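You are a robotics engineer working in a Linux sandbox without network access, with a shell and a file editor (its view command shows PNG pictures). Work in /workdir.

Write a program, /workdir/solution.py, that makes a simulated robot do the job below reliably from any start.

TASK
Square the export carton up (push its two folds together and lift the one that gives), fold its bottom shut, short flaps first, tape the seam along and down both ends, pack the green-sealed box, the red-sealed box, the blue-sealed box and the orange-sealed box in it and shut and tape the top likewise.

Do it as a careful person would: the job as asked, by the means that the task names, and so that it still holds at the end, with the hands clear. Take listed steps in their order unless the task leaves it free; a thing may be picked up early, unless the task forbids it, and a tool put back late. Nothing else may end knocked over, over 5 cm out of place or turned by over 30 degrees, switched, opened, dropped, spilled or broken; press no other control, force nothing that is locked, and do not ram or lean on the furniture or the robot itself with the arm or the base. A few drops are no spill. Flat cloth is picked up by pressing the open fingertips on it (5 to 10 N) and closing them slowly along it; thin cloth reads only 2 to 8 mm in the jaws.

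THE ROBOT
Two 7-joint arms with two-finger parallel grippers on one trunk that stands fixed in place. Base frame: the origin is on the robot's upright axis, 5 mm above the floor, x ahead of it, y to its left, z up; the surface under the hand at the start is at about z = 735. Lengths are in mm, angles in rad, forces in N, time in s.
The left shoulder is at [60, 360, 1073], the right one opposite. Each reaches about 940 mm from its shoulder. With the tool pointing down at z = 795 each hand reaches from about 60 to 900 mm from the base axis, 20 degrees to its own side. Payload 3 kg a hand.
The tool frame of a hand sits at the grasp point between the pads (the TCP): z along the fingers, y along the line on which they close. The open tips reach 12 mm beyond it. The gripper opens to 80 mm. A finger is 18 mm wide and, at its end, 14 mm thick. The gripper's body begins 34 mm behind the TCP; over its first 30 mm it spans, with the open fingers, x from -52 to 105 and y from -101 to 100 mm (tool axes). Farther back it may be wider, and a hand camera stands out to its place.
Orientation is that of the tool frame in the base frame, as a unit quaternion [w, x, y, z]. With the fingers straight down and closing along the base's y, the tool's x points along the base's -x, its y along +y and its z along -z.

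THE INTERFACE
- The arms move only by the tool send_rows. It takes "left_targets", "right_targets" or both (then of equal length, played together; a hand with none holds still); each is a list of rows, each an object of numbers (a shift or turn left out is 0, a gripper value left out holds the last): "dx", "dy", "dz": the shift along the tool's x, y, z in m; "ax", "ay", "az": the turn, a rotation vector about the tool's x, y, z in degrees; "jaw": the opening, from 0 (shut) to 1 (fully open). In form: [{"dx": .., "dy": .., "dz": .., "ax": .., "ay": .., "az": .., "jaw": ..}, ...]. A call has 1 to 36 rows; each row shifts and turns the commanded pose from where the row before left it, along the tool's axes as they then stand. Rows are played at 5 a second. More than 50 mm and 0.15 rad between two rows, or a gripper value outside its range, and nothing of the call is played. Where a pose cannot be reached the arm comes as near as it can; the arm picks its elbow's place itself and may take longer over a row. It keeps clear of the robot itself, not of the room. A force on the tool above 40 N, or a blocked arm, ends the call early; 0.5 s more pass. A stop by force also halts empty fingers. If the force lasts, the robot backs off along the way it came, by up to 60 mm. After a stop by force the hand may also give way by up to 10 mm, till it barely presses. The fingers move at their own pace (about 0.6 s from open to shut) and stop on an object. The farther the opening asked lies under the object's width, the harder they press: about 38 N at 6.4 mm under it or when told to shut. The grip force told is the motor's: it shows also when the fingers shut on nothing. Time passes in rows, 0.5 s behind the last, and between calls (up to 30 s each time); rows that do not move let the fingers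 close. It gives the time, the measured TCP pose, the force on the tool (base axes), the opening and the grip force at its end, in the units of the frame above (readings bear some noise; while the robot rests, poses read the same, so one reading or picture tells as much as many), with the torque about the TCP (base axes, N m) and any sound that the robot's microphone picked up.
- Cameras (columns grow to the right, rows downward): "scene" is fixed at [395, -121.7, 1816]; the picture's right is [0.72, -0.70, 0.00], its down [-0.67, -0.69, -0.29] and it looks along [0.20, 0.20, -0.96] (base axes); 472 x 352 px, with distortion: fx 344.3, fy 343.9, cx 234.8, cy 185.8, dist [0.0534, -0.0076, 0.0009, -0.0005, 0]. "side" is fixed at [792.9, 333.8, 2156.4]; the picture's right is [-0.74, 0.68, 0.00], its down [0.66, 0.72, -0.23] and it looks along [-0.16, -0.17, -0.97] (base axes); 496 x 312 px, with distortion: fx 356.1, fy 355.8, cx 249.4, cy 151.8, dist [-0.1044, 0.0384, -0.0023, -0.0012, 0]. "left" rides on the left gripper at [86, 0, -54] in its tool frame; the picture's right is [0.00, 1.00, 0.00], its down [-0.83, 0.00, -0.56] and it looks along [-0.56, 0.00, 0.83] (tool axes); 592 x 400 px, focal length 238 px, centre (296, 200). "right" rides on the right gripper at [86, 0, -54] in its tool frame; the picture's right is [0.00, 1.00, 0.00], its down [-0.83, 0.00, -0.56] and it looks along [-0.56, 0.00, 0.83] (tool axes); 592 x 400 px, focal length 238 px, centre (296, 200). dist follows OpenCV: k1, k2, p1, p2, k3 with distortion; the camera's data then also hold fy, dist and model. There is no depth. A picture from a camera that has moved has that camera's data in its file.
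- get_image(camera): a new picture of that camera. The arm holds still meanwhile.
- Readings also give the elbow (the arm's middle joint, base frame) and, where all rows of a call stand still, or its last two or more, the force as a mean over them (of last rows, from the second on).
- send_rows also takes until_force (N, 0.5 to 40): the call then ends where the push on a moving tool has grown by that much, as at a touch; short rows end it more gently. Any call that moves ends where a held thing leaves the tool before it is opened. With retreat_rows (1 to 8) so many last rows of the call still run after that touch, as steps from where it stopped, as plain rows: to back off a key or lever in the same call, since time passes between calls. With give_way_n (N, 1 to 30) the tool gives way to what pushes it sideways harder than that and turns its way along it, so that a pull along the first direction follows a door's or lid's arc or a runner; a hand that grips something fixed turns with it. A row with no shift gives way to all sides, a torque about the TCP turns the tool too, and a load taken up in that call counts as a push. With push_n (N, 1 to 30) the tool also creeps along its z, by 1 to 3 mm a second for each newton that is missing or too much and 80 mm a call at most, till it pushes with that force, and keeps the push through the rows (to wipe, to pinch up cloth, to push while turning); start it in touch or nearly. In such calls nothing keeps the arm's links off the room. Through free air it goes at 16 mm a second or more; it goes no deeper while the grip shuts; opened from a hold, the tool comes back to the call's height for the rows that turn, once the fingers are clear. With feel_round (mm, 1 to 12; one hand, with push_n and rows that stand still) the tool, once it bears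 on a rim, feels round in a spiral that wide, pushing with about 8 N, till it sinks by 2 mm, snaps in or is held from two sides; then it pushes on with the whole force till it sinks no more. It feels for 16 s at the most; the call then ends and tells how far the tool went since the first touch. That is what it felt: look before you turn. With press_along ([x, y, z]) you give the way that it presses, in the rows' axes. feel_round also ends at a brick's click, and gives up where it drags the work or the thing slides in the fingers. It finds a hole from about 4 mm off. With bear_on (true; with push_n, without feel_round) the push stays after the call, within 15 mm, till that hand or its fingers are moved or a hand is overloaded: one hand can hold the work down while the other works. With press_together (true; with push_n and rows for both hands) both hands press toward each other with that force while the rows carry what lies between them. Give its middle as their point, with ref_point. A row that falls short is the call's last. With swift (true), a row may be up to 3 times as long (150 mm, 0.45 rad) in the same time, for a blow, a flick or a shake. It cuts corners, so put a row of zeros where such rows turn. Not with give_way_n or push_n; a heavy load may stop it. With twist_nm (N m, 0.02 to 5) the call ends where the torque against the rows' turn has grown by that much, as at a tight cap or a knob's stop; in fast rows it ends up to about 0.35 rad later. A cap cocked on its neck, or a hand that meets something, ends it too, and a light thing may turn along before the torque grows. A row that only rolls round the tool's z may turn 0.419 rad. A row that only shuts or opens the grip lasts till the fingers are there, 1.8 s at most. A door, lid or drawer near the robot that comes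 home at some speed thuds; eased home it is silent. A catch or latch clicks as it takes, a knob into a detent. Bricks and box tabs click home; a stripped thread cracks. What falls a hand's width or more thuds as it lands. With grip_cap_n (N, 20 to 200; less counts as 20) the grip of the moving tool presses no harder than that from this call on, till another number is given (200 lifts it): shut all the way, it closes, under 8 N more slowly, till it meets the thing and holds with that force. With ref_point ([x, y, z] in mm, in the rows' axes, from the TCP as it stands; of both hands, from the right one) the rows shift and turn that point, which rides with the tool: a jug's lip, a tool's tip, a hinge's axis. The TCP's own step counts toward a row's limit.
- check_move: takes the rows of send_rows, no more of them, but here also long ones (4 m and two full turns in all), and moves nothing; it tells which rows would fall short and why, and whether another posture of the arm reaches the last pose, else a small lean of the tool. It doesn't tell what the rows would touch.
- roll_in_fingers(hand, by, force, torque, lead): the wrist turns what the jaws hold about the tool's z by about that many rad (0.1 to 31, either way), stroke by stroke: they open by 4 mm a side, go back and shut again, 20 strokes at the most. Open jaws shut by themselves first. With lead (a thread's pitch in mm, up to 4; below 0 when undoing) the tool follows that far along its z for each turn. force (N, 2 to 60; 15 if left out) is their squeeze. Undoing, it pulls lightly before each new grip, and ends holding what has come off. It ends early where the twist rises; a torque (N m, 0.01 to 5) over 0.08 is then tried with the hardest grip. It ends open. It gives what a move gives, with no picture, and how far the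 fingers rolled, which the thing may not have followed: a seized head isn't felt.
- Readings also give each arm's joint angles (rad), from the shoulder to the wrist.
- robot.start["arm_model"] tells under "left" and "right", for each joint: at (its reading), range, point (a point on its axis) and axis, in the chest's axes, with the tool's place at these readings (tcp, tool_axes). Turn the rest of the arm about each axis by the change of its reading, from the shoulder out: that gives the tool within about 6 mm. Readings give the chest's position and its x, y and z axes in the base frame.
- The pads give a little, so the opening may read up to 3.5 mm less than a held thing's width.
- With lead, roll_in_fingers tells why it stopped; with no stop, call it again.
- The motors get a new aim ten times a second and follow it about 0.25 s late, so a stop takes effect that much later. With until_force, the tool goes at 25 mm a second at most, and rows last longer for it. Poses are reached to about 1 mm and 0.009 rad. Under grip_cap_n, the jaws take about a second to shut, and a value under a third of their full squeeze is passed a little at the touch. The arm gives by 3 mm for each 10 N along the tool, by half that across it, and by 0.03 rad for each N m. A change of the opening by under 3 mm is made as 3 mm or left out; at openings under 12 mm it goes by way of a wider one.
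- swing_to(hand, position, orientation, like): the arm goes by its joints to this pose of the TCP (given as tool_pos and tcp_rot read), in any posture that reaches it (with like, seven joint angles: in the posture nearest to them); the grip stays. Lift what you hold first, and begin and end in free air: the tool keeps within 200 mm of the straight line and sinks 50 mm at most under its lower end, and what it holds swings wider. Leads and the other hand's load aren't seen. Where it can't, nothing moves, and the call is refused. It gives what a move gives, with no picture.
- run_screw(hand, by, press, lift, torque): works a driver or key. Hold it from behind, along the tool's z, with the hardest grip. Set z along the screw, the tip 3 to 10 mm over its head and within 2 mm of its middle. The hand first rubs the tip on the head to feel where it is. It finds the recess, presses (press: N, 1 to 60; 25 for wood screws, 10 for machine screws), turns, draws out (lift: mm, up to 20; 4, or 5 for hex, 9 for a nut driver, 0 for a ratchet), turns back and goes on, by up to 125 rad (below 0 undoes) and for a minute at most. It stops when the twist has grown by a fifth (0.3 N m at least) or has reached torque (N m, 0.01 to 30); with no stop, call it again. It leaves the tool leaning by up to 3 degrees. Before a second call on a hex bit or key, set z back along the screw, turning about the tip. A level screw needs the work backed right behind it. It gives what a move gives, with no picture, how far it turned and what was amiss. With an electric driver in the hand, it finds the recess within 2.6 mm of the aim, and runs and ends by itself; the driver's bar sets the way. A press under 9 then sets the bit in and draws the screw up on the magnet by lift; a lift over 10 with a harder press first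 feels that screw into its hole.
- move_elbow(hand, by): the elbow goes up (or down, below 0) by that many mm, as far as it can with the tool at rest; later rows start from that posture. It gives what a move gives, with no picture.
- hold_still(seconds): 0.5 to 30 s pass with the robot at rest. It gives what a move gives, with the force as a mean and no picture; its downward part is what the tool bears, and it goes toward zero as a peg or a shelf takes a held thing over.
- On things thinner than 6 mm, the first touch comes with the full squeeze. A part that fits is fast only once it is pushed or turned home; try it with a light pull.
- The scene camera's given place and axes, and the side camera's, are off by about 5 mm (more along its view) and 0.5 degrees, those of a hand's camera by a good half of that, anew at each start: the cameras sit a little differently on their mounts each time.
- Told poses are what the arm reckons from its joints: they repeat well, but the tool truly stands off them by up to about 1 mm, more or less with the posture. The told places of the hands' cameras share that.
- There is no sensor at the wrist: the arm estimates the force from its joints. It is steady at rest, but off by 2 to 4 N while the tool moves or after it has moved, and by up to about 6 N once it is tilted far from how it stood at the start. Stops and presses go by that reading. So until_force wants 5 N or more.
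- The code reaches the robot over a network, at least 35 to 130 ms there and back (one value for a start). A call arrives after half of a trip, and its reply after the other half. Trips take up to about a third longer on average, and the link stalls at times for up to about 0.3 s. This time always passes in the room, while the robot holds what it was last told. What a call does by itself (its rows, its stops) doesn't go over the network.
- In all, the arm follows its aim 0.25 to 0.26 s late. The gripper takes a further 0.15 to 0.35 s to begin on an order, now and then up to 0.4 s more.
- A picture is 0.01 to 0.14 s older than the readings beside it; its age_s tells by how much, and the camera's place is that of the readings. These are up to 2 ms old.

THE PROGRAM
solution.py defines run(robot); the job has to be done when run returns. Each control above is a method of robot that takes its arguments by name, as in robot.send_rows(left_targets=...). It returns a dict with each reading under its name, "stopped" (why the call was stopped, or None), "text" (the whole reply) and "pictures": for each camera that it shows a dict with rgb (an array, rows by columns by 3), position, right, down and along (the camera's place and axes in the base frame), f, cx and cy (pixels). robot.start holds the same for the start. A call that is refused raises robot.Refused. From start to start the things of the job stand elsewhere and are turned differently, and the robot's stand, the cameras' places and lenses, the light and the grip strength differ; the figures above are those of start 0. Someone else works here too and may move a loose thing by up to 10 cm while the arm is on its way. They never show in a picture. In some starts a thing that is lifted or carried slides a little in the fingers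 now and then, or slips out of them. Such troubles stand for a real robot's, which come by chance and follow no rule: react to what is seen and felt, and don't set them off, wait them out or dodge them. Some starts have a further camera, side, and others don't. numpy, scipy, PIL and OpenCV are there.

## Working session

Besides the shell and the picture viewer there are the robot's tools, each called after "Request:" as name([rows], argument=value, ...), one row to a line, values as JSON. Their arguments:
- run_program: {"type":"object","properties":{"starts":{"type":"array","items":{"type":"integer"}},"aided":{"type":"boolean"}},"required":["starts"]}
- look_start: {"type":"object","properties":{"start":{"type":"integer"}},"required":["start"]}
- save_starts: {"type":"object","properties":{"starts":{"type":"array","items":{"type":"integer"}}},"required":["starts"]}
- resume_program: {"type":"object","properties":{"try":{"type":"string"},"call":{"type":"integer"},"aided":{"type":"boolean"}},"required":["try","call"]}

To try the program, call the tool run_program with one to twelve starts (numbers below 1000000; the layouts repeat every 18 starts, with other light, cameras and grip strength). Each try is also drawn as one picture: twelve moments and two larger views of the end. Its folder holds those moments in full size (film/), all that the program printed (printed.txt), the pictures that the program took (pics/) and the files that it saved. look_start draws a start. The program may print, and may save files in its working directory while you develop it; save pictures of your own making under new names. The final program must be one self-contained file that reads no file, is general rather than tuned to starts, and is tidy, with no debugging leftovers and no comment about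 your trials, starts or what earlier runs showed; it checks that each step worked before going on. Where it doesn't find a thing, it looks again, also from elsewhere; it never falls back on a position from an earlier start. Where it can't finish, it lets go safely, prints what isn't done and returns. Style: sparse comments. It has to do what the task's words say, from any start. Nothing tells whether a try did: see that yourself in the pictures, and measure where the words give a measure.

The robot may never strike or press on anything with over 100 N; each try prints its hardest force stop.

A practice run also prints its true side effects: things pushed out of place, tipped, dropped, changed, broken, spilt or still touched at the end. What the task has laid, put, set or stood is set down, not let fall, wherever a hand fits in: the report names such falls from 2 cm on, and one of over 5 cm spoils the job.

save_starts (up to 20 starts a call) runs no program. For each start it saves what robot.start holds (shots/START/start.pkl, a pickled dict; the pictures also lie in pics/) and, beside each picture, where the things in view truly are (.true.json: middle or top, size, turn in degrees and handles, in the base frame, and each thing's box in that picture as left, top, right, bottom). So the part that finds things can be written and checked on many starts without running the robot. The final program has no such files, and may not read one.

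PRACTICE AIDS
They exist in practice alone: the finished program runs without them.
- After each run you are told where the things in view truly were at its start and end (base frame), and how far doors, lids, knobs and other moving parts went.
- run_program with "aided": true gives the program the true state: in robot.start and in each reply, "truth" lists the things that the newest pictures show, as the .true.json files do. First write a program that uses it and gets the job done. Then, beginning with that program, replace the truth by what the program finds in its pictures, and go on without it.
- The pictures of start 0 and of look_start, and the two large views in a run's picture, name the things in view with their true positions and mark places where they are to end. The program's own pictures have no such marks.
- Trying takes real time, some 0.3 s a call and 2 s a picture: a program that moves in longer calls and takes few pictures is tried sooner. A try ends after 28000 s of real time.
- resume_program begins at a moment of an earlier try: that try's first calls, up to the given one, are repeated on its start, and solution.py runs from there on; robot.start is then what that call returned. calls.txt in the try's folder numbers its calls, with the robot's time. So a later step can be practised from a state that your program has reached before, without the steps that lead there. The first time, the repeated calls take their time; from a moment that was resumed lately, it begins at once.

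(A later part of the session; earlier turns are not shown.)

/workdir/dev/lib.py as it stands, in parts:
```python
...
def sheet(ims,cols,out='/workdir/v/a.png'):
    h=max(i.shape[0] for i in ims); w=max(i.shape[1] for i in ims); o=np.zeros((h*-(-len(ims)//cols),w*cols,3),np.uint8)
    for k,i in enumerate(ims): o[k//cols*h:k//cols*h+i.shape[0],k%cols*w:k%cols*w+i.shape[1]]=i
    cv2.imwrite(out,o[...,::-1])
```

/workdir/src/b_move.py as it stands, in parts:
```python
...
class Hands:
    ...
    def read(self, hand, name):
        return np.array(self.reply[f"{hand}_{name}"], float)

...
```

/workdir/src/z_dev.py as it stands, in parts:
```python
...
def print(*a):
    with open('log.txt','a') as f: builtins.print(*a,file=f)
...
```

```bash
cd /workdir && sed -n 1,330p src/g_job.py
```

```text
# ---------------------------------------------------------------- the job

def flap_folds(bottom=(0, 0), top=(0, 0)):
    """Folds of all flaps from those of each end's long and short ones."""
    return vec(*bottom, *bottom, *top, *top)


class Job:
    def __init__(self, robot):
        self.hands = Hands(robot)
        self.eyes = {hand: Eye() for hand in SIDES}
        self.table = 738.0
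        self.tries = 0
        self.lie, self.carton, self.folds = "flat", None, flap_folds()
        self.gun, self.gun_home, self.boxes = None, None, {}
        self.gun_seat, self.gun_slide = np.zeros((2, 2))
        self.survey, self.room, self.work = [], None, None

    @property
    def bench(self):
        return Site(z=self.table)

    @property
    def site(self):
        return Site(*self.carton[:3], self.table)

    @property
    def rim(self):
        return RIM_UPRIGHT if self.lie == "upright" else RIM_OVER

    def move(self, **ways):
        return self.hands.move(self.site, **ways)

    def shots(self, *hands):
        return [Shot(self.hands.robot.get_image(camera=hand)["pictures"][hand], self.eyes[hand],
                     self.hands.pose(hand) + (self.hands.jaw(hand),)) for hand in hands or SIDES]

    def overview(self, *hands):
        """Go to where the cameras see the whole table; to another such place at each new try."""
        shift = (vec(0, 0, 0), vec(-60, 50, -30), vec(40, -60, -20))[self.tries % 3]
        goals = {hand: (vec(505, 100 + 200 * SIDES[hand], 400) + shift, leaning(-X, -14), 80) for hand in hands or SIDES}
        self.hands.travel(self.bench, 370, **goals)

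    def park_right(self):
        self.hands.travel(self.bench, 370, right=(vec(520, -360, 370), leaning(-X, 0), 80))

    def stations(self):
        self.hands.travel(self.site, self.rim + 130,
                          **both(lambda side: station(rot(Z, 15 * (self.tries % 2)) @ Y * side, self.rim)))

    def see_carton(self, *hands):
        """Measure the carton afresh and tell how far it has moved."""
        shots, model, flat = self.shots(*hands), carton_model(self.lie, self.table), self.lie == "flat"
        guess = np.r_[self.carton[:4], 0, self.folds]
        spread = np.r_[20, 20, 8, 4, 0, np.where((self.folds == 0) | (self.folds == 90), 0 if flat else 2.5, 10)]
        state, match = fit(shots, "brown", model, guess, spread)
        if match < 0.7:
            turns = range(-84, 85, 6) if flat else range(-36, 37, 6)
            anew = fit(shots, "brown", model, search(shots, "brown", model, guess, 130, turns, 10), spread)
            state, match = anew if anew[1] > match else (state, match)
        require(match > (0.6 if flat else 0.3), f"the carton does not look as it should (match {match:.2f})")
        moved = np.linalg.norm((state - self.carton)[:3] * vec(1, 1, 3))
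        if len(shots) > 1 or moved > 12:
            self.carton = state
        return moved

    @staticmethod
    def close_in(go, see):
        """Approach a thing until it is still where it was last seen."""
        for _ in range(4):
            go()
            if see() < 15:
                return
        raise Trouble("a thing keeps moving")

    def inspect(self):
        self.close_in(self.stations, self.see_carton)

    def squeeze(self):
        return (self.hands.read("left", "force") - self.hands.read("right", "force")) @ self.site.axes / 2

    def feel_down(self, hand, depth, force=8):
        return self.hands.move(**{hand: raised(self.hands.aim[hand], -depth)}, step=2, until_force=force)

    # finding the things

    def find_carton(self):
        self.overview()
        shots, model = self.shots(), carton_model("flat", self.table)
        spread = np.r_[30, 30, 10, 0, 10, np.zeros(8)]
        guess = search(shots, "brown", model, np.r_[580, 130, 0, 2.1, 0, self.folds], 340, range(-220, -40, 6))
        state, match = fit(shots, "brown", model, guess, spread)
        require(match > 0.35, "no flat carton is in view")
        state[2] = max(state[2] - vec(0, 180), key=lambda turn: slot_depth(shots, vec(*state[:2], turn, self.table + state[4])))
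        middle = (vec(*state[:2], 0) + vec(520, 80, 0)) / 2
        for bearing, aside, lean in ((130, 70, -8), (70, 10, 0)):
            self.hands.move(self.bench, **both(
                lambda side: viewing(middle + side * aside * Y, rot(Z, side * bearing) @ X, lean, 400)))
            shots += self.shots()
        state = self.calibrate(shots, state, spread)
        self.carton, self.survey = state, shots
        self.press_on_carton(dragging_hands(None, state, state))
        self.table = self.hands.pose("left")[0][2] - TIP - FLAT_TOP
        self.overview("left")
        self.calibrate(shots, state, spread * (np.arange(13) < 3))

    def calibrate(self, shots, guess, spread):
        eyes = list(self.eyes.values())
        state, match = fit(shots, "brown", carton_model("flat", self.table), guess, spread, eyes)
        require(match > 0.85, "the views of the flat carton disagree")
        for eye, mount in zip(eyes, state[13:].reshape(2, 6)):
            eye.mount = mount
        self.table += state[4]
        return np.r_[state[:4], 0, self.folds]

    def see_gun(self, reach=130):
        def model(state):
            return Site(*state, self.table).world(gun_faces())

        shots = self.shots("left")
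        guess = vec(660, 490, 0) if self.gun is None else self.gun
        state, match = fit(shots, "red", model, search(shots, "red", model, guess, reach, range(-48, 49, 8), 8), (9, 9, 5))
        require(match > 0.45, "the tape gun is not in view")
        self.gun = state
        self.survey += shots
        return np.linalg.norm((state - guess) * vec(1, 1, 3))

    def over_gun(self):
        self.hands.travel(self.bench, 330, left=viewing(vec(*self.gun[:2], 30) - 35 * Y, rot(Z, 55) @ X, -20, 290))

    def find_gun(self):
        self.hands.travel(self.bench, 370, left=viewing(vec(620 + 60 * self.tries, 370, 0), -X, -8, 500))
        self.see_gun(280)
        self.close_in(self.over_gun, self.see_gun)
        self.gun_home = self.gun
        self.overview("left")

    def view_from_above(self, hand, point):
        out = unit((self.hands.models[hand].points[0] - point) * FLAT)
        views = [viewing(self.bench.local(point), out, lean, 290 + 30 * self.tries) for lean in range(-15, 31, 5)]
        view = max(views, key=lambda pose: min(self.spare(hand, [self.bench.pose(pose)]), 10))
        self.hands.travel(self.bench, 330, **{hand: view})

    def spare(self, hand, poses):
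        return min(self.hands.models[hand].posture(pose)[1] for pose in poses)

    def find_boxes(self):
        self.overview("right")
        shots = self.shots("right")
        near, _, score = max((find_box(shots, seal, vec(650, -150, self.table + BOX_TOP), 350) for seal in SEALS),
                             key=lambda found: found[2])
        require(score > 0.3, "no sealed box is in view")
        self.view_from_above("right", near)
        shots = self.shots("right")
        for seal in SEALS:
            self.see_box(shots, seal, near, 260)
        self.survey += shots
        self.overview("right")

    def see_box(self, shots, seal, near, reach):
        top, turn, score = find_box(shots, seal, near, reach)
        require(score > 0.35, f"the {seal}-sealed box is not in view")
        self.boxes[seal] = fit_box(shots[0], top, turn)
        return np.linalg.norm(top - near)

    def map_room(self):
        tops, turns = zip(*self.boxes.values())
        stand = Site(*np.mean(tops, axis=0)[:2], turns[1], self.table)
        self.room = Room(self.survey, self.table, carton_model("flat", self.table)(self.carton),
                         Site(*self.gun, self.table), stand)
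        self.work = work_place(self.room, self.hands.models)

    # squaring the carton up

    def press_on_carton(self, tips):
        hover = {hand: raised(tip, 170) for hand, tip in tips.items()}
        hover.setdefault("right", viewing(0 * Z, rot(Z, -120 - self.carton[2]) @ X, 15, 560))
        self.close_in(lambda: self.hands.travel(self.site, 200, **hover), self.see_carton)
        self.move(**{hand: raised(tip, 35) for hand, tip in tips.items()}, step=20)
        for hand in tips:
            require(self.feel_down(hand, 50), "the fingertip did not meet the carton")

    def make_room(self):
        """Slide the flat carton to where both hands fit beside its folds."""
        for _ in range(6):
            self.overview()
            self.see_carton()
            here = self.carton[:3]
            goal = opening_place(self.room, self.hands.models, here)
            if (goal == here).all():
                return
            via = slide_via(self.room, here, goal)
            goal = goal if np.linalg.norm(via - here) < 35 else via
            tips = dragging_hands(self.room, here, goal)
            self.press_on_carton(tips)
            if np.linalg.norm(self.carton[:3] - here) < 15:
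                held = {hand: (self.site.local(self.hands.aim[hand][0]) - 4 * Z, tip[1]) for hand, tip in tips.items()}
                way = [Site(*place, self.table) for place in np.linspace(self.carton[:3], goal + unit(goal - here) * 3, 6)]
                self.carton[:3] += 0.75 * (goal - here)
                self.hands.move(**{hand: [site.pose(pose) for site in way] for hand, pose in held.items()}, step=8, turn=2)
        raise Trouble("the flat carton would not slide clear")

    def open_carton(self):
        """Push the folds together, lift the one that gives and pinch it."""
        near, far = -HALF_FLAT * X, HALF_FLAT * X
        self.close_in(lambda: self.hands.travel(self.site, 220, left=pusher(near + vec(90, 0, 220), 20),
                                                right=lifter(far + vec(0, 0, 220), 12, 60)), self.see_carton)

        def hinged(corner, press):
            rising = far + (BOARD + WIDTH * sin(corner)) * Z
            sliding = far - (LENGTH + WIDTH * cos(corner)) * X
            return (pusher(sliding + press * X, np.interp(corner, (20, 70), (5, 43))),
                    lifter(rising - press * unit(rising - sliding - 2 * Z), 12, 60))

        def tilted(corner, rise, jaw, press=1):
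            span = LENGTH * slope(rise) + WIDTH * slope(rise + corner)
            rising, lean = far + (6 + span[2]) * Z, 25 + rise / 4.5
            hook = lifter(rising - 24 * slope(90 - lean) + 2 * X, lean, jaw)
            return (pusher(far + (press - span[0]) * X, min(43, 8 + rise)),
                    astride(rising, corner, rise, lean, jaw) if rise > 20 else hook)

        def follow(pairs, **pace):
            self.move(**dict(zip(SIDES, map(list, zip(*pairs)))), **pace)

        self.move(left=[pusher(near + vec(-10, 0, 80), 5), pusher(near + vec(-5, 0, 25), 5)],
                  right=[lifter(far + vec(10, 0, 90), 12, 60), lifter(far + vec(10, 0, 55), 12, 60)], step=20)
        self.move(left=pusher(near + vec(-4, 0, 1), 5), step=5)
        if self.carton[3] < 9:
            self.move(right=lifter(far + vec(4, 0, 8), 12, 60), step=6)
            self.move(left=pusher(near + vec(17, 0, -1), 5), right=lifter(far + vec(-17, 0, 10), 12, 60), step=2)
            follow([hinged(corner, np.interp(corner, (8, 22, 45, 60), (17, 12, 6, 4)))
                    for corner in (4, 8, 14, 22, 32, 45, 60)], step=5, turn=3)
            follow([hinged(*stage) for stage in ((45, 3), (30, 3), (20, 3), (18, -10))], step=6)
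        self.move(right=[lifter(far + vec(8, 0, 25), 18, 58), lifter(far + vec(-6, 0, 14), 25, 56)], step=5)
        self.move(left=hinged(10, 16)[0], step=3)
        follow([tilted(22, 0, 50, 12)], step=5)
        require(self.squeeze() @ X < -4, "the fold slipped off the finger")
        follow([tilted(*stage) for stage in ((30, 8, 45, 4), (34, 18, 40), (34, 28, 34), (32, 40, 28))], step=7)
        backing = self.site.local(self.hands.aim["left"][0])
        follow([((backing - 2 * i * X, leaning(X, -43)), tilted(32, 40, 28)[1][:2] + (0,)) for i in range(6)],
               grip_cap_n=20)
        self.hands.loaded.add("right")
        require(5 < self.hands.jaw("right") < 14, "the carton's fold is not in the fingers")
        self.move(left=pusher(vec(-150, 0, 100), 20), right=lifter(vec(60, 0, 380), 0, 0), step=15)

    def square_up(self):
        """Stand the opened sleeve on one fold and press the other down past square, so that it stays square."""
        self.make_room()
        self.open_carton()
        place = squaring_place(self.room, self.hands.models, self.work)
        spot, hands = Site(*place, self.table), self.hands
        aside = self.site.pose(pusher(vec(-200, 0, 360), 0))
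        hands.move(left=[aside, (vec(600, max(aside[0][1], 380), aside[0][2]), aside[1])])
        hands.move(spot, right=[lifter(380 * Z, 0, 0), lifter(350 * Z, 0, 0)], step=20)
        require(self.feel_down("right", 50, 6) and hands.jaw("right") > 5, "the sleeve did not come down on its fold")
        hands.release("right", 34)

        def diamond(corner):
            span = LENGTH * X + WIDTH * slope(corner)
            top, rise = np.linalg.norm(span) * Z, 90 - np.degrees(np.arctan2(span[2], span[0]))
            if corner < 75:
                return top - PALM * Z, lifter(top, 0, 0)[1], 14 + 100 * sin(corner / 2) / cos(corner / 2)
            return astride(top - Z, corner, rise, (90 - rise - corner / 2) * 0.6, np.interp(corner, (80, 120), (76, 30)))

        hands.move(spot, right=[diamond(corner) for corner in (25, 35, 45, 55, 65)], step=2)
        hands.move(spot, right=[diamond(corner) for corner in (80, 90, 100, 110, 120, 135)], step=5)
        hands.wait(12)
        hands.move(spot, right=[astride(vec(-WIDTH, 0, BOARD) + LENGTH * slope(180 - corner), corner, 180 - corner, -10, 30)
                                for corner in (125, 110, 95, 85)], step=8)
        self.lie = "lying"
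        self.carton = np.r_[spot.world(-WIDTH / 2 * X)[:2], place[2], 91, 0, self.folds]

    def stand_up(self):
        """Tip the sleeve onto its top flaps by one bottom flap and turn it to the place of work."""
        hands, edge = self.hands, 149 * Y
        self.overview("right")
        self.see_carton()
        require(abs(self.carton[3] - 90) < 12, "the sleeve did not stay square")
        hands.travel(self.site, 370, right=viewing(vec(0, 30, 110), rot(Z, 20) @ Y, 5, 430))
        hands.travel(self.site, 340, left=raised(tipping(edge - 60 * Y, 0), 130)[:1] + (leaning(X, 0), 40))
        hands.swing("left", self.site.pose(raised(tipping(edge - 50 * Y, 0), 90)))
        self.close_in(lambda: self.move(left=tipping(edge - 50 * Y, 0)), lambda: self.see_carton("right"))
        edge = edge - LENGTH / 2 * cos(self.carton[3]) * X
        self.move(left=tipping(edge, 0), step=10)
        require(2 < hands.grip("left", 20) < 6, "the flap is not in the fingers")
        self.park_right()
        pivot = self.site.local(vec(*self.work[:2], self.table)) - 106 * Y
        self.move(left=[tipping(edge + (pivot - edge + 15 * Z) * part, 36 * part) for part in np.linspace(0, 1, 8)],
                  step=12, turn=3)
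        self.move(left=[tipping(pivot - 2 * Z, angle) for angle in (36, 45, 55, 65, 75, 85)] + [tipping(pivot, 90)],
                  step=6, turn=2)
        start = Site(*self.work[:2], self.carton[2] + 90, self.table)
        held = start.local(hands.aim["left"][0]), start.axes.T @ hands.aim["left"][1]
        way = [Site(*self.work[:2], turn, self.table) for turn in np.linspace(self.carton[2] + 90, self.work[2] + self.carton[3] - 90, 12)]
        hands.move(left=[site.pose(raised(held, 12)) for site in way] + [way[-1].pose(raised(held, 2))], step=8, turn=4)
        hands.release("left", 30)
        self.lie = "over"
        self.carton[:4] = *self.work, 90

    # flaps

    def set_folds(self, long, short):
        self.folds = flap_folds((long, short)) if self.lie == "over" else flap_folds((90, 90), (long, short))

    def check_flaps(self, what):
        self.inspect()
        require(abs(self.carton[5:] - self.folds).max() < 28, f"the {what} did not stay folded")

    def bring_to_work(self):
        """Look at the carton; if it has been moved, slide it back between fingertips on its long walls."""
        for _ in range(3):
            self.inspect()
            if np.linalg.norm((self.carton[:3] - self.work) * vec(1, 1, 3)) < 32:
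                return
            inside = self.folds.min() < 0
            near, pressing = (both(lambda side: on_long_wall(self.rim, side, inside, gap)) for gap in (12, -4))
            self.move(**{hand: [raised(pose, 100), pose, pressing[hand]] for hand, pose in near.items()}, step=8)
            way = [Site(*place, self.table) for place in np.linspace(self.carton[:3], self.work, 6)]
            self.hands.move(**{hand: [site.pose(pose) for site in way] for hand, pose in pressing.items()}, step=5, turn=2)
            self.carton[:3] = self.work
            self.move(**{hand: [pose, raised(pose, 100)] for hand, pose in near.items()}, step=12)
        raise Trouble("the carton would not slide back")

    def spread_long_flaps(self):
        """Crease the long flaps outward, out of the way of the short ones and of the hands."""
        self.inspect()
        rim = self.rim
        self.move(**both(lambda side: [raised(in_long_flap(rim, side, -30), 60), raised(in_long_flap(rim, side, 0, 10), 50),
                                       in_long_flap(rim, side, 0, 10)]), step=20)
        self.set_folds(-50, 0)
```

```bash
cd /workdir && sed -n 330,600p src/g_job.py; cat src/h_run.py
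```

```text
        self.set_folds(-50, 0)
        self.move(**both(lambda side: [in_long_flap(rim, side, fold) for fold in range(-30, -91, -15)]), step=5)
        self.hands.wait(3)
        self.move(**both(lambda side: [in_long_flap(rim, side, fold) for fold in (-60, -30)]), step=10)
        self.check_flaps("spread flaps")

    def fold_short_flaps(self):
        """Over an empty carton they are creased well past level; over the boxes there is no room for that."""
        self.bring_to_work()
        rim, empty = self.rim, self.lie == "over"
        folds = np.linspace(25, 150 if empty else 106, 9)
        self.move(**both(lambda side: [station(rot(Z, 45) @ Y * side, rim - 20), raised(on_short_flap(rim, side, 0, 15), 60),
                                       on_short_flap(rim, side, 0, 15)]), step=20)
        self.set_folds(-50, 85 if empty else 60)
        self.move(**both(lambda side: [on_short_flap(rim, side, fold) for fold in folds]), step=5)
        self.hands.wait(28)
        self.move(**both(lambda side: [on_short_flap(rim, side, fold) for fold in folds[-2:1:-2]]
                         + [raised(on_short_flap(rim, side, 0), 60), station(rot(Z, 45) @ Y * side, rim - 20)]), step=12)
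        self.check_flaps("short flaps")

    def fold_long_flaps(self):
        self.bring_to_work()
        rim = self.rim
        above = both(lambda side: raised(on_long_flap(rim, side, -58, 15), 80))
        beside = both(lambda side: on_long_flap(rim, side, -58, 15))
        rising = both(lambda side: [on_long_flap(rim, side, fold) for fold in (-40, -20, 0, 20, 40, 55)])
        if self.lie == "over":
            self.move(**above)
            self.move(**beside, step=20)
            self.move(**rising, step=5)
        else:
            # The left hand keeps the short flaps down until the first long one covers them.
            high, low, down = (holding_down(vec(0, 40, rim + height), 90, 20) for height in (90, 45, -2))
            self.move(left=[high, low], right=[above["right"], beside["right"]], step=20)
            self.move(left=down, step=5)
            self.move(right=rising["right"], step=5)
            self.move(left=[high, above["left"], beside["left"]], step=15)
            self.move(left=rising["left"], step=5)
        self.set_folds(50, 80)
        self.move(**both(lambda side: [on_long_flap(rim, side, fold) for fold in (70, 90)]), step=5)
        self.hands.wait(25)
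        self.move(**both(lambda side: [on_long_flap(rim, side, fold) for fold in (60, 30)]), step=10)
        self.check_flaps("long flaps")

    # taping

    def roller(self, x, z, steep, y=0):
        return rolling(vec(x, y, self.rim + BOARD + z), steep, on_gun(*self.gun_slide))

    def gun_aloft(self):
        return Site(self.gun[0] - 60, self.gun[1] - 90, 30, self.table).pose(raised(on_gun(), 280))

    def hover_over_gun(self, droop=0):
        self.hands.swing("left", Site(*self.gun, self.table).pose(raised(on_gun(droop), 100)), GUN_WRIST)

    def see_gun_slide(self):
        """How far the gun has drooped and slid in the fingers."""
        place, turn = self.hands.pose("left")
        *slide, match = find_gun_slide(self.shots("left")[0], lambda p: place + (p - GUN_GRIP) @ on_gun()[1] @ turn.T)
        return vec(*slide) if match > 0.6 else vec(50, 0)

    def take_gun(self):
        hands = self.hands
        self.close_in(self.over_gun, self.see_gun)
        self.close_in(self.hover_over_gun, self.see_gun)
        rest = Site(*self.gun, self.table)
        hands.move(rest, left=raised(on_gun(), 55) + (50,), step=10)
        hands.move(rest, left=on_gun(), step=10)
        require(abs(hands.grip("left", 200) - 22) < 3, "the gun's handle is not in the fingers")
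        self.gun_seat = self.see_gun_slide()
        hands.move(rest, left=raised(on_gun(), 100), step=10)
        self.check_gun()

    def check_gun(self):
        self.gun_slide = self.see_gun_slide() - self.gun_seat
        if abs(self.gun_slide).max() > 15:
            self.put_gun_back()
            raise Trouble("the gun slid too far in the fingers")

    def put_gun_back(self):
        hands, home = self.hands, Site(*self.gun_home, self.table)
        if "left" not in hands.loaded:
            self.close_in(self.over_gun, self.see_gun)
            if np.linalg.norm((self.gun - self.gun_home) * vec(1, 1, 2)) < 30:
                return
            self.take_gun()
        self.gun = self.gun_home
        if np.linalg.norm(home.local(hands.aim["left"][0])) > 180:
            hands.swing("left", self.gun_aloft())
        self.hover_over_gun(np.clip(self.see_gun_slide()[0] - 15, 0, 20))
        hands.move(home, left=raised(on_gun(), -1), step=5, until_force=20)
        hands.release("left", 50)
        hands.move(home, left=raised(on_gun(), 100), step=20)
        hands.swing("left", self.gun_aloft())

    def lay_tape(self):
        """Roll the tape up the near end, along the seam and down the far end, then draw the gun off to cut it."""
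        hands = self.hands

        def holder(x, y, z):
            return holding_down(vec(x, y, self.rim + BOARD + z), *((-90, 45) if y else (-45, 30)))

        def loads():
            """The push on the roller: along the seam, from the twist on the hand, and upward."""
            return vec(hands.read("left", "torque") @ self.site.axes[:, 1] / -0.165, hands.read("left", "force")[2])

        def roll(*track):
            self.move(left=[self.roller(*place) for place in track], step=3, turn=2)
            return loads() - free

        def roll_pressing(track, way, push, gain):
            """Follow the track (x, z, steep), bending it one way to keep up the push. Gives the last place."""
            before, shift = len(hands.heard), 0 * X
            for place in track:
                shift[way] += np.clip(gain * (roll(place + shift)[way] - push), -4, 4)
            sounds.append(hands.heard[before:])
            return track[-1] + shift

        def get_ready():
            hands.swing("left", self.site.pose(self.roller(-135, 60, 90, 125)))
            self.move(right=station(-Y, self.rim))

        self.close_in(get_ready, lambda: self.see_carton("right"))
        self.check_gun()
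        self.move(right=holder(40, 0, 80))
        self.move(right=holder(40, 0, -6), step=8)
        self.move(left=[self.roller(-135, 20, 90, 110), self.roller(-132, -20, 92, 60), self.roller(-128, -70, 97)], step=15)
        free, sounds, hands.heard = loads(), [], ""
        x = roll_pressing([(-114, z, 99) for z in (-70, -68, -40, -8)], 0, -5.2, 1.2)[0]
        roll((x, 1, 99), (x + 2, 7, 98), (x + 6, 11, 97))
        z = roll_pressing([(x, 10, 88 - (x + 65) / 5) for x in (-100, -98, -94, -82, -65)], 1, 8, 0.3)[1]
        self.move(right=[holder(40, 0, 40), holder(0, -62, 25)], step=15)
        self.move(right=holder(0, -62, -6), step=5)
        x, z, _ = roll_pressing(np.linspace((-55, z, 86), (100, z - 2.5, 42), 8), 1, 7.5, 0.3)
        x, z = x + 8, z - 1
        while z > -8 and x < 135:
            x, z = (x + 2.5, z) if roll((x, z, 42))[1] > 4.5 else (x + 1.2, z - 3.5)
        roll_pressing([(x, z, 41) for z in (-11, -15, -30, -50, -75)], 0, 5.2, 1.2)
        whole = all("rip" in heard for heard in sounds) and "snap" not in hands.heard
        self.move(left=self.roller(160, -70, 50), step=5)
        self.move(left=[self.roller(160, -20, 58, 120), self.roller(0, 60, 90, 125)],
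                  right=[holder(0, -62, 20), station(-Y, self.rim)], step=15)
        return whole

    def tape(self):
        self.bring_to_work()
        self.take_gun()
        self.hands.swing("left", self.gun_aloft())
        whole = self.lay_tape()
        self.put_gun_back()
        self.set_folds(90, 90)
        self.check_flaps("taped flaps")
        self.hands.travel(self.site, self.rim + 130, **both(lambda side: station(rot(Z, 70) @ Y * side, self.rim - 30)))
        self.see_carton()
        print("whole", whole)

    # turning over and packing

    def turn_over(self):
        hands = self.hands
        self.bring_to_work()
        low, high = 101 * Z, 128 * Z

        def holds(middle, roll, gap):
            return both(lambda side: squeezing(side, middle, roll, gap))

        for hand, pose in holds(high + 170 * Z, 0, 50).items():
            hands.swing(hand, self.site.pose(pose))
        self.move(**holds(high + 60 * Z, 0, 20), step=20)
        self.move(**holds(high, 0, 15), step=20)
        self.move(**holds(high, 0, -4.5), step=4)
        require(self.squeeze() @ Y > 6, "the carton is not between the hands")
        air = vec(15, 0, 300)
        stages = [(high + 20 * Z, 0), (air, 0)] + [(air, roll) for roll in range(6, 181, 6)] + [(low + 15 * Z, 180)]
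        self.move(**both(lambda side: [squeezing(side, *stage, -4.5) for stage in stages]), step=10)
        self.move(**holds(low - Z, 180, -4.5), step=2)
        self.lie = "upright"
        self.set_folds(0, 0)
        self.move(**holds(low, 180, 15), step=4)
        self.move(**both(lambda side: [squeezing(side, low + 60 * Z, 180, 20), squeezing(side, air, 180, 50)]), step=20)
        for hand, side in SIDES.items():
            hands.swing(hand, self.site.pose(station(side * Y, self.rim + 30)))
        self.inspect()

    def plan_pick(self, seal):
        """The hand and its poses at the box, lifting it and over the carton; leant only as far as reach demands."""
        top, turn = self.boxes[seal]
        plans = []
        for hand, end, lean in itertools.product(("right", "left"), (0, 180), (0, 12, 24)):
            out, offset = rot(Z, turn + end) @ X, 10 + 0.6 * lean
            grasp = top - offset * out, leaning(out, -lean)
            clear = grasp[0] + 145 * Z - 2 * lean * out
            reach = (clear - self.hands.models[hand].points[0]) * FLAT
            aloft = clear + 105 * Z - unit(reach) * max(0, np.linalg.norm(reach) - 680 - 2 * lean)
            way = [grasp, raised(grasp, 45), (clear, grasp[1]), (aloft, grasp[1])]
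            for out in (-X, X):
                inside = (lean / 2 - 4 - offset) * out + (BOX_TOP + 4) * Z, leaning(out, -lean)
                spare = self.spare(hand, way + [self.site.pose(raised(inside, up)) for up in (0, 246)])
                plans.append((min(spare, 12) - lean / 6 - 3 * (hand == "left") - out[0] / 4, hand, way, inside))
        return max(plans, key=lambda plan: plan[0])[1:]

    def pack(self, seal):
        hands, count = self.hands, SEALS.index(seal)
        hand = self.plan_pick(seal)[0]
        other = "left" if hand == "right" else "right"
        hands.travel(self.site, 340, **{other: viewing(100 * Z, rot(Z, 20 * SIDES[other]) @ Y * SIDES[other], 20, 520)})
        self.close_in(lambda: self.view_from_above(hand, self.boxes[seal][0]),
                      lambda: self.see_box(self.shots(hand), seal, self.boxes[seal][0], 130))
        chosen, way, inside = self.plan_pick(seal)
        require(chosen == hand, "the box now lies better for the other hand")
        hands.move(**{hand: [way[2] + (46,), way[1]]}, step=25)
        hands.move(**{hand: way[0]}, step=8)
        require(abs(hands.grip(hand, 25) - 24) < 3, f"the {seal}-sealed box is not in the fingers")
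        hands.move(**{hand: way[1]}, step=8)
        hands.move(**{hand: way[2:]}, step=20)
        self.see_carton(other)

        def at(y, z):
            return inside[0] + vec(0, y, z), inside[1]

        # Each box first shoves those before it to the wall, then backs off to leave the fingers room.
        entry, shove = (-44, 60 - 25 * count) if count else (10, 10)
        final = shove - 21 if count else entry
        self.move(**{hand: [at(entry, 246), at(entry, 160)]}, step=25)
        self.move(**{hand: at(entry, 40)}, step=10)
        self.move(**{hand: [at(max(entry, -36), 14), at(shove, 14), at(final, 14)]}, step=5)
        self.feel_down(hand, 15)
        hands.release(hand, 29)
        self.move(**{hand: [at(final, 40), at(0, 170)]}, step=15)
        top, _, score = find_box(self.shots(hand), seal, self.site.world((BOX_TOP + 4) * Z), 70)
        require(score > 0.2, f"the {seal}-sealed box is not in the carton")

    def back_off(self):
        """Set down what is held and take both hands up."""
        hands = self.hands
        hands.aim = {hand: hands.pose(hand) for hand in SIDES}
        for hand in list(hands.loaded):
            hands.loaded.discard(hand)
            if hands.jaw(hand) > 2:
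                self.feel_down(hand, hands.aim[hand][0][2] - self.table - 25)
            hands.release(hand, hands.jaw(hand) + 20)
        hands.rise(self.table + 340, step=15)

    def attempt(self, name, step):
        failures = Trouble, self.hands.robot.Refused
        for self.tries in range(4):
            try:
                step()
                return True
            except failures as trouble:
                print(f"Trying to {name}: {trouble}")
            for _ in range(3):
                with contextlib.suppress(*failures):
                    self.back_off()
                    break
        return False

    def steps(self):
        def shut(end):
            return [(f"fold the short {end} flaps", self.fold_short_flaps),
                    (f"fold the long {end} flaps", self.fold_long_flaps), (f"tape the {end}", self.tape)]

        return [("find the carton", self.find_carton), ("find the tape gun", self.find_gun),
                ("find the boxes", self.find_boxes), ("choose a place to work", self.map_room),
                ("square the carton up", self.square_up), ("stand it bottom up", self.stand_up),
                ("spread the long bottom flaps", self.spread_long_flaps), *shut("bottom"),
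                ("turn the carton over", self.turn_over), ("spread the long top flaps", self.spread_long_flaps),
                *[(f"pack the {seal}-sealed box", functools.partial(self.pack, seal)) for seal in SEALS], *shut("top")]



def run(robot):
    job = Job(robot)
    steps = job.steps()
    for done, (name, step) in enumerate(steps):
        if not job.attempt(name, step):
            print("Not done:", "; ".join(name for name, _ in steps[done:]))
            return
    print("The carton is packed and taped.")
```

```bash
cd /workdir && cat src/z_dev.py build.py lg.sh sm.sh dev/ed.py dev/lib.py
```

```text
# ---- DEV ONLY
import builtins, pickle, base64, zlib, sys, traceback
np.set_printoptions(precision=1,suppress=True,linewidth=250)
def print(*a):
    with open('log.txt','a') as f: builtins.print(*a,file=f)
I=lambda v:'['+' '.join(str(int(round(x))) for x in v)+']'
class Spy:
    def __init__(s,r): s.r=r; s.start=r.start; s.Refused=r.Refused; s.n=CALL0; s.truth={}; s.pics=0
    def __getattr__(s,name):
        def f(**k):
            s.n+=1
            try: r=getattr(s.r,name)(**k)
            except s.Refused as e: print(f'  {s.n} {name} REFUSED',[x.name for x in traceback.extract_stack() if hasattr(Job,x.name)][-2:],str(e)[:200]); raise
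            if name=='get_image': s.pics+=1; s.truth.update({t['name'].replace('export carton ',''):t for t in r.get('truth',[])})
            else:
                s.truth={}
                fr=[x for x in traceback.extract_stack() if hasattr(Job,x.name) and x.name not in('move','close_in')]
                hs=[h for h in SIDES if h+'_targets' in k or k.get('hand')==h] or SIDES
                ex=[l.split('; the commanded')[0].replace('the force on the tool changed by as much as was asked','touch')[:200] for l in r['text'].split('\n') if l and not l.startswith(('hardest','time_s','left_','right_','chest','stops so','left joints allow','right joints allow'))]
                o=''
                with open('q.txt','a') as fq: builtins.print(s.n,name,fr[-1].name if fr else '',r['time_s'],*[I(np.degrees(r[h+'_joint angles']))+I(r[h+'_elbow'])+I(r[h+'_tool_pos']) for h in SIDES],file=fq)
                if getattr(JOB,'room',None):
                    P=JOB.hands.models['left'].forward(np.array(r['left_joint angles']))[2]; gap=JOB.room.within(JOB.room.wall,P[[2,3,4]])
                    if gap.min()<105: o+=f' WALL{I(gap)}'
                if name!='send_rows': o+=' '+name[:5]
                for h in hs:
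                    q=np.degrees(r[h+'_joint angles']); lim=np.degrees(np.array(s.start['arm_model'][h]['range']).T) if 'arm_model' in s.start else LIM
                    odd=abs(sin(q[2])*sin(q[1]))>.4 or min((q-lim[0]).min(),(lim[1]-q).min())<3
                    o+=f" {h[0]} F{I(r[h+'_force'])} w{r[h+'_gripper_width']:.1f}"+(f" Q{I(q)}" if odd else '')
                    if h=='left' and fr and 'tape' in fr[-1].name and JOB.carton is not None: o+=f" T{r[h+'_torque']@JOB.site.axes[:,1]:.2f}"
                if fr and any('tape' in x.name for x in fr) and r.get('truth') and 'left' in JOB.hands.loaded:
                    try:
                        t={t['name'].replace('export carton ',''):t for t in r['truth']}; S=JOB.site; c,R,_=true_carton(t); u=R[:,0]*np.sign(R[:,0]@S.axes[:,0])
                        o+=f" c{I(S.local(c)-(JOB.rim-75.5)*Z)} yaw{heading(u@S.axes):.0f} "+' '.join(f"{v['now']:.0f}" for n,v in sorted(t.items()) if 'flap' in n and abs(v['now']-90)>1 and ('bottom' in n)==(JOB.lie=='over'))
                        g=t.get('red tape gun')
                        if g: P=np.array(r['left_tool_pos']); G=Rotation.from_quat(np.roll(r['left_tcp_rot'],-1)).as_matrix()@on_gun()[1].T; o+=f" in{I((vec(*g['centre'])-P)@G+GUN_GRIP-29*Z)}"
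                        if g and g['tilt']>80:
                            a=S.local(vec(*g['centre'])); d=S.local(vec(*g['handles'][0]))-a; st=np.degrees(np.arctan2(d[2],d[0]))+10.3
                            o+=f" gun{I(a+frame(Y,-slope(st))@(GUN_ROLLER*FLAT)-(JOB.rim+BOARD)*Z)} st{st:.0f}"
                    except Exception as e: o+=' ?'
                th=[t for t in r.get('truth',[]) if t['name'].endswith('left wall')]
                if fr and fr[-1].name=='open_carton' and r.get('truth'):
                    try:
                        c,R,a=true_carton({t['name'].replace('export carton ',''):t for t in r['truth']}); S=JOB.site; d=R@(LENGTH*X+WIDTH*slope(a))/2
                        o+=f" near{I(S.local(c-d))} far{I(S.local(c+d))} L{I(S.local(vec(*r['left_tool_pos']))[::2])} R{I(S.local(vec(*r['right_tool_pos']))[::2])}"
                    except Exception: pass
                print(f"  {s.n} {fr[-1].name if fr else ''}"+o,f"th{th[0]['now']:.0f}" if th and fr and fr[-1].name in('square_up','open_carton','follow') else '',*ex)
            return r
        return f
LIM=np.array([[-164,-99,-164,6,-164,-33,-209],[164,99,164,174,164,179,119]])
def true_carton(t):
    th=None
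    for n in('left wall','right wall','back wall'):
        if n in t: th=t[n]['now'] if n!='back wall' else 180-t[n]['now']
    d=vec(WIDTH*cos(th),0,WIDTH*sin(th)); C=vec(LENGTH,0,0); M={'left wall':d,'back wall':C+d,'right wall':C}; n=vec(sin(th),0,-cos(th))*1.75
    for e,s in(('top',1),('bottom',-1)):
        M.update({f'front {e} flap':C/2+s*75.5*Y-1.75*Z,f'back {e} flap':C/2+d+s*75.5*Y+1.75*Z,f'left {e} flap':d/2+s*72*Y-n,f'right {e} flap':C+d/2+s*72*Y+n})
    a=np.array([M[n] for n in M if n in t]); q=np.array([t[n]['pivot'] for n in M if n in t]); R=Rotation.align_vectors(q-q.mean(0),a-a.mean(0))[0].as_matrix()
    return q.mean(0)-R@a.mean(0)+R@(C+d)/2,R,th
def spy_on():
    global fit
    _fit=fit; _init=Shot.__init__
    def init(s,p,e,h): _init(s,p,e,h); s.hand=h
    Shot.__init__=init
    def fit(*a,**k):
        r=_fit(*a,**k); fit.last=(a,r); return r
    def wrap_(name,tell):
        old=getattr(Job,name)
        def new(self,*a,**k):
            try: return old(self,*a,**k)
            finally:
                try: print('*',name,f'p{self.hands.robot.pics} m{fit.last[1][1]:.2f}',*tell(self,self.hands.robot.truth,*a))
                except Exception as e: print('*',name,'?',repr(e))
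        setattr(Job,name,new)
    def carton(self,t,*a):
        (shots,_,model,*_),(s,m)=fit.last; yield s[:5]; yield I(s[5:13])
        pickle.dump(([(x.place,x.eye.gain,x.eye.mount,x.hand) for x in shots],fit.last[0][3],fit.last[0][4],s,self.lie,self.table,t),open(f'see{self.hands.robot.pics}.pkl','wb'))
        if m<.4:
            ims=[]
            for x in shots[:2]:
                im=np.uint8(np.clip(x.rgb-8,0,255)).copy()
                for p in x.pixels(rim_points(model(s[:13]))[outline(x,model(s[:13]))[0]]): cv2.circle(im,tuple(np.int32(np.clip(p+.5,-1e4,1e4)).tolist()),1,(255,0,0),-1)
                ims.append(im)
            cv2.imwrite(f'fit{self.hands.robot.pics}.png',np.hstack(ims)[...,::-1])
        if t:
            c,R,th=true_carton(t); yaw=heading(R[:,1])-90 if self.lie=='lying' else heading(R[:,0])
            yield 'err'; yield np.r_[(vec(*s[:2],0)-c*FLAT)@rot(Z,s[2])[:,:2],wrap(s[2]-yaw,180)]; yield f'th{th:.0f} z{c[2]-self.table:.1f}'
            yield ' '.join(f"{''.join(w[0] for w in n.split()[:2])}{v['now']:.0f}" for n,v in sorted(t.items()) if 'flap' in n and abs(v['now'])>2.5 and abs(v['now']-90)>1)
    def gun(self,t,*a):
        yield self.gun; g=t.get('red tape gun')
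        if g: yield 'err'; yield (self.gun-vec(*g['centre'][:2],g['yaw']))@rot(Z,g['yaw']); yield f"z{g['centre'][2]-self.table:.1f}"
    def box(self,t,shots,seal,*a):
        p,a=self.boxes[seal]; yield seal; yield I(np.r_[p,a]); g=t.get(seal+'-sealed box')
        if g: yield 'err'; yield (p-g['centre']-63*Z)@rot(Z,a)
    wrap_('see_carton',carton); wrap_('calibrate',carton); wrap_('see_gun',gun); wrap_('see_box',box)
def run(robot):
    global JOB
    spy_on(); robot=Spy(robot)
    if STATE:
        JOB=job=Job.__new__(Job); first,d=pickle.loads(zlib.decompress(base64.b64decode(STATE))); job.__dict__=unpack(d); job.hands.robot=robot; job.hands.reply=robot.start if 'left_force' in robot.start else job.hands.reply
    else: JOB=job=Job(robot); first=0
    job.__dict__.setdefault('gun_home',job.gun)
    if 'custom' in globals():
        job.hands.aim={h:job.hands.pose(h) for h in SIDES}
        try: return custom(job)
        except Exception: print(traceback.format_exc()); return
    for i,(name,step) in enumerate(job.steps()):
        if i<first: continue
        pickle.dump((robot.n,i,pack(job.__dict__)),open(f'state{i}.pkl','wb'))
        if i>LAST: break
        print('==',i,name,'call',robot.n,'t',job.hands.reply['time_s'],job.work if i==4 else '')
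        try:
            if RETRY:
                if not job.attempt(name,step): print('FAILED',name); return
            else: step()
        except Exception as e:
            print('FAILED',name,repr(e) if isinstance(e,Trouble) else traceback.format_exc())
            for c in('left','right','scene'): robot.get_image(camera=c)
            return
    print('DONE t',job.hands.reply['time_s'])
def pack(o):
    if isinstance(o,dict): return {k:pack(v) if k not in('robot','pictures','survey') else [] for k,v in o.items()}
    if isinstance(o,(list,tuple)): return type(o)(pack(v) for v in o)
    if type(o).__name__ in('Hands','Eye','Site','Room','ArmModel'): return {'__cls':type(o).__name__,**pack(o.__dict__)}
    return o
def unpack(o):
    if isinstance(o,dict):
        d={k:unpack(v) for k,v in o.items() if k!='__cls'}
        if '__cls' not in o: return d
        c=globals()[o['__cls']]; x=c.__new__(c); x.__dict__=d; return x
    if isinstance(o,(list,tuple)): return type(o)(unpack(v) for v in o)
    return o
# build.py [final] | [last=N] [from=RUNDIR:STEP] [retry]
import sys,glob,pickle,base64,zlib
a=dict((x.split('=')+[1])[:2] for x in sys.argv[1:])
s=''.join(open(f).read() for f in sorted(glob.glob('/workdir/src/[a-y]_*.py')))
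if 'final' not in a:
    st,n='',0
    if 'from' in a:
        d,i=a['from'].split(':'); n,i,o=pickle.load(open(f'/workdir/runs/{d}/state{i}.pkl','rb')); st=base64.b64encode(zlib.compress(pickle.dumps((i,o)))).decode(); print('resume',d,'call',n)
    s+=f"\nSTATE={st!r}\nCALL0={n}\nLAST={a.get('last',99)}\nRETRY={'retry' in a}\n"+open('/workdir/src/z_dev.py').read()
if 'custom' in a: s+='\n'+open(a['custom']).read()
open('/workdir/solution.py','w').write(s.rstrip()+'\n'); compile(s,'solution.py','exec')
# lg.sh [NNN|-] [grep pattern]
cd /workdir; n=$(basename $(bash last.sh) | cut -d_ -f1); [ -n "$1" ] && [ "$1" != - ] && n=$1
for d in $(ls -d runs/${n}* | sort -V); do echo "#### $d"; grep -E "${2:-.}" $d/log.txt | cut -c1-${3:-220}; done
# summary of logs: sm.sh [NNN]
bash /workdir/lg.sh ${1:--} 'Trying|whole|REFUSED|leant|FAILED|DONE|Error|thud|limit|blocked|out of reach|== 4' 230
python3 /workdir/wall.py $1
def sub(p,*pairs):
    p='/workdir/src/'+[f for f in __import__('os').listdir('/workdir/src') if f.startswith(p)][0]; s=open(p).read()
    for a,b in pairs:
        if isinstance(a,tuple): a=s[s.index(a[0]):s.index(a[1],s.index(a[0]))]
        assert s.count(a)==1,(s.count(a),a)
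        s=s.replace(a,b)
    open(p,'w').write(s)
import sys,glob,json,pickle,time,os
for f in sorted(glob.glob('/workdir/src/[a-g]_*.py')): exec(open(f).read())
np.set_printoptions(precision=1,suppress=True,linewidth=220)
def load(f,eye=None,jaw=80):
    d=json.load(open(f[:-4]+'.json')); d=d.get('camera',d) if isinstance(d.get('camera'),dict) else d
    d['rgb']=cv2.imread(f)[...,::-1]
    A=np.c_[d['right'],d['down'],d['along']]; T=np.c_[Y,vec(-.829,0,-.559),vec(-.559,0,.829)]; R=A@T.T
    return Shot(d,eye or Eye(),(vec(*d['position'])-R@CAMERA,R,jaw)),(vec(*d['position'])-R@CAMERA,R)
def sheet(ims,cols,out='/workdir/v/a.png'):
    h=max(i.shape[0] for i in ims); w=max(i.shape[1] for i in ims); o=np.zeros((h*-(-len(ims)//cols),w*cols,3),np.uint8)
    for k,i in enumerate(ims): o[k//cols*h:k//cols*h+i.shape[0],k%cols*w:k%cols*w+i.shape[1]]=i
    cv2.imwrite(out,o[...,::-1])
```

```bash
cd /workdir && for s in 3 6 7; do echo $s; ls runs/073_start$s | head -80 | tr '\n' ' '; ls runs/073_start$s/pics | grep png | wc -l; grep -B3 whole runs/073_start$s/log.txt | cut -c1-200; done; ls runs/073_start3/pics | tail -8
```

```text
3
calls.txt film film.png log.txt pics printed.txt q.txt see14.pkl see16.pkl see18.pkl see20.pkl see22.pkl see23.pkl see25.pkl see27.pkl see29.pkl see31.pkl see33.pkl see35.pkl see37.pkl see42.pkl see46.pkl see48.pkl see50.pkl see52.pkl see54.pkl see56.pkl see58.pkl see6.pkl see61.pkl see64.pkl see67.pkl see70.pkl see72.pkl see74.pkl see76.pkl see78.pkl see8.pkl see83.pkl see87.pkl see89.pkl solution.py state0.pkl state1.pkl state10.pkl state11.pkl state12.pkl state13.pkl state14.pkl state15.pkl state16.pkl state17.pkl state18.pkl state2.pkl state3.pkl state4.pkl state5.pkl state6.pkl state7.pkl state8.pkl state9.pkl 93
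  227 tape WALL[82 133 411] swing l F[1 1 1] w80.0 T0.16 
  228 tape WALL[82 133 411] l F[1 1 0] w80.0 T0.14 r F[0 -1 0] w79.8 
* see_carton p48 m0.68 [508.8  27.7  -7.3  90.2   0. ] [87 90 89 90 3 1 3 2] err [0.2 0.4 0.5] th89 z151.4 
whole False
--
  449 tape WALL[104 159 416] swing r F[-2 -3 -2] w80.0 
  450 tape WALL[104 159 416] l F[1 1 0] w80.0 T-0.09 r F[-2 -2 -2] w80.0 
* see_carton p89 m0.62 [511.9  24.1  -6.5  87.1   0. ] [90 90 90 90 87 90 89 90] err [0.6 0.1 1. ] th89 z77.2 
whole True
6
calls.txt film film.png log.txt pics printed.txt q.txt see14.pkl see16.pkl see18.pkl see20.pkl see22.pkl see24.pkl see26.pkl see27.pkl see29.pkl see31.pkl see33.pkl see35.pkl see37.pkl see39.pkl see41.pkl see46.pkl see50.pkl see52.pkl see54.pkl see56.pkl see58.pkl see6.pkl see60.pkl see62.pkl see65.pkl see68.pkl see71.pkl see74.pkl see76.pkl see78.pkl see8.pkl see80.pkl see82.pkl see87.pkl see91.pkl see93.pkl solution.py state0.pkl state1.pkl state10.pkl state11.pkl state12.pkl state13.pkl state14.pkl state15.pkl state16.pkl state17.pkl state18.pkl state2.pkl state3.pkl state4.pkl state5.pkl state6.pkl state7.pkl state8.pkl state9.pkl 97
  240 tape swing l F[1 1 0] w80.0 T0.25 
  241 tape l F[1 1 0] w80.0 T0.27 r F[-1 0 1] w80.0 
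* see_carton p52 m0.70 [522.7  68.2  -8.5  90.7   0. ] [88 90 89 90 3 1 3 2] err [-1.  -0.2  0.5] th89 z151.9 
whole True
--
  462 tape swing r F[-2 -1 1] w80.0 
  463 tape l F[2 1 0] w80.0 T0.15 r F[-2 -1 0] w80.0 
* see_carton p93 m0.80 [532.1  83.5  -5.6  87.8   0. ] [90 90 90 90 87 90 88 90] err [-0.4 -0.1  0.6] th89 z77.6 
whole False
7
calls.txt film film.png log.txt pics printed.txt q.txt see16.pkl see18.pkl see20.pkl see22.pkl see24.pkl see26.pkl see28.pkl see29.pkl see31.pkl see33.pkl see35.pkl see37.pkl see39.pkl see41.pkl see43.pkl see48.pkl see52.pkl see54.pkl see56.pkl see58.pkl see6.pkl see60.pkl see62.pkl see64.pkl see67.pkl see70.pkl see73.pkl see76.pkl see78.pkl see8.pkl see80.pkl see82.pkl see84.pkl see89.pkl see93.pkl see95.pkl solution.py state0.pkl state1.pkl state10.pkl state11.pkl state12.pkl state13.pkl state14.pkl state15.pkl state16.pkl state17.pkl state18.pkl state2.pkl state3.pkl state4.pkl state5.pkl state6.pkl state7.pkl state8.pkl state9.pkl 99
  250 tape WALL[5 46 310] swing l F[-1 0 -3] w80.2 T-0.15 
  251 tape WALL[5 47 310] l F[0 0 -3] w80.2 T-0.08 r F[-1 -1 -1] w80.2 
* see_carton p54 m0.67 [445.5  27.3 -26.9  89.9   0. ] [88 90 88 90 3 1 3 2] err [ 0.5 -0.1  0.1] th88 z151.2 
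whole True
--
  472 tape WALL[18 63 311] swing l F[0 -1 -3] w80.2 T0.14 
  473 tape WALL[18 63 312] l F[0 -1 -2] w80.2 T0.15 r F[-1 -2 -2] w80.2 
* see_carton p95 m0.73 [442.5  24.6 -27.3  87.1   0. ] [90 90 90 90 88 90 88 90] err [ 0.2 -0.8  0.4] th89 z77.1 
whole True
497_left.json
497_left.png
498_right.json
498_right.png
502_left.json
502_left.png
503_right.json
503_right.png
```

```bash
cd /workdir && cat > dev/pick.py <<'E'
import glob,sys
def pics(run):
    return sorted(f for f in glob.glob(f'/workdir/runs/{run}/pics/*.png') if not f.split('/')[-1].startswith('000'))
E
python3 - <<'E'
exec(open('/workdir/dev/pick.py').read())
import cv2,numpy as np
exec(open('/workdir/dev/lib.py').read())
ims=[]
for r,ns in(('073_start3',(48,89)),('073_start6',(52,93)),('073_start7',(54,95))):
    p=pics(r); print(len(p))
    for n in ns:
        for f in p[n-2:n]:
            im=cv2.imread(f)[...,::-1]; ims.append(im[60:360,146:446])
sheet([cv2.resize(i,None,fx=1.3,fy=1.3,interpolation=cv2.INTER_CUBIC) for i in ims],4)
E
```

```text
89
93
95
```

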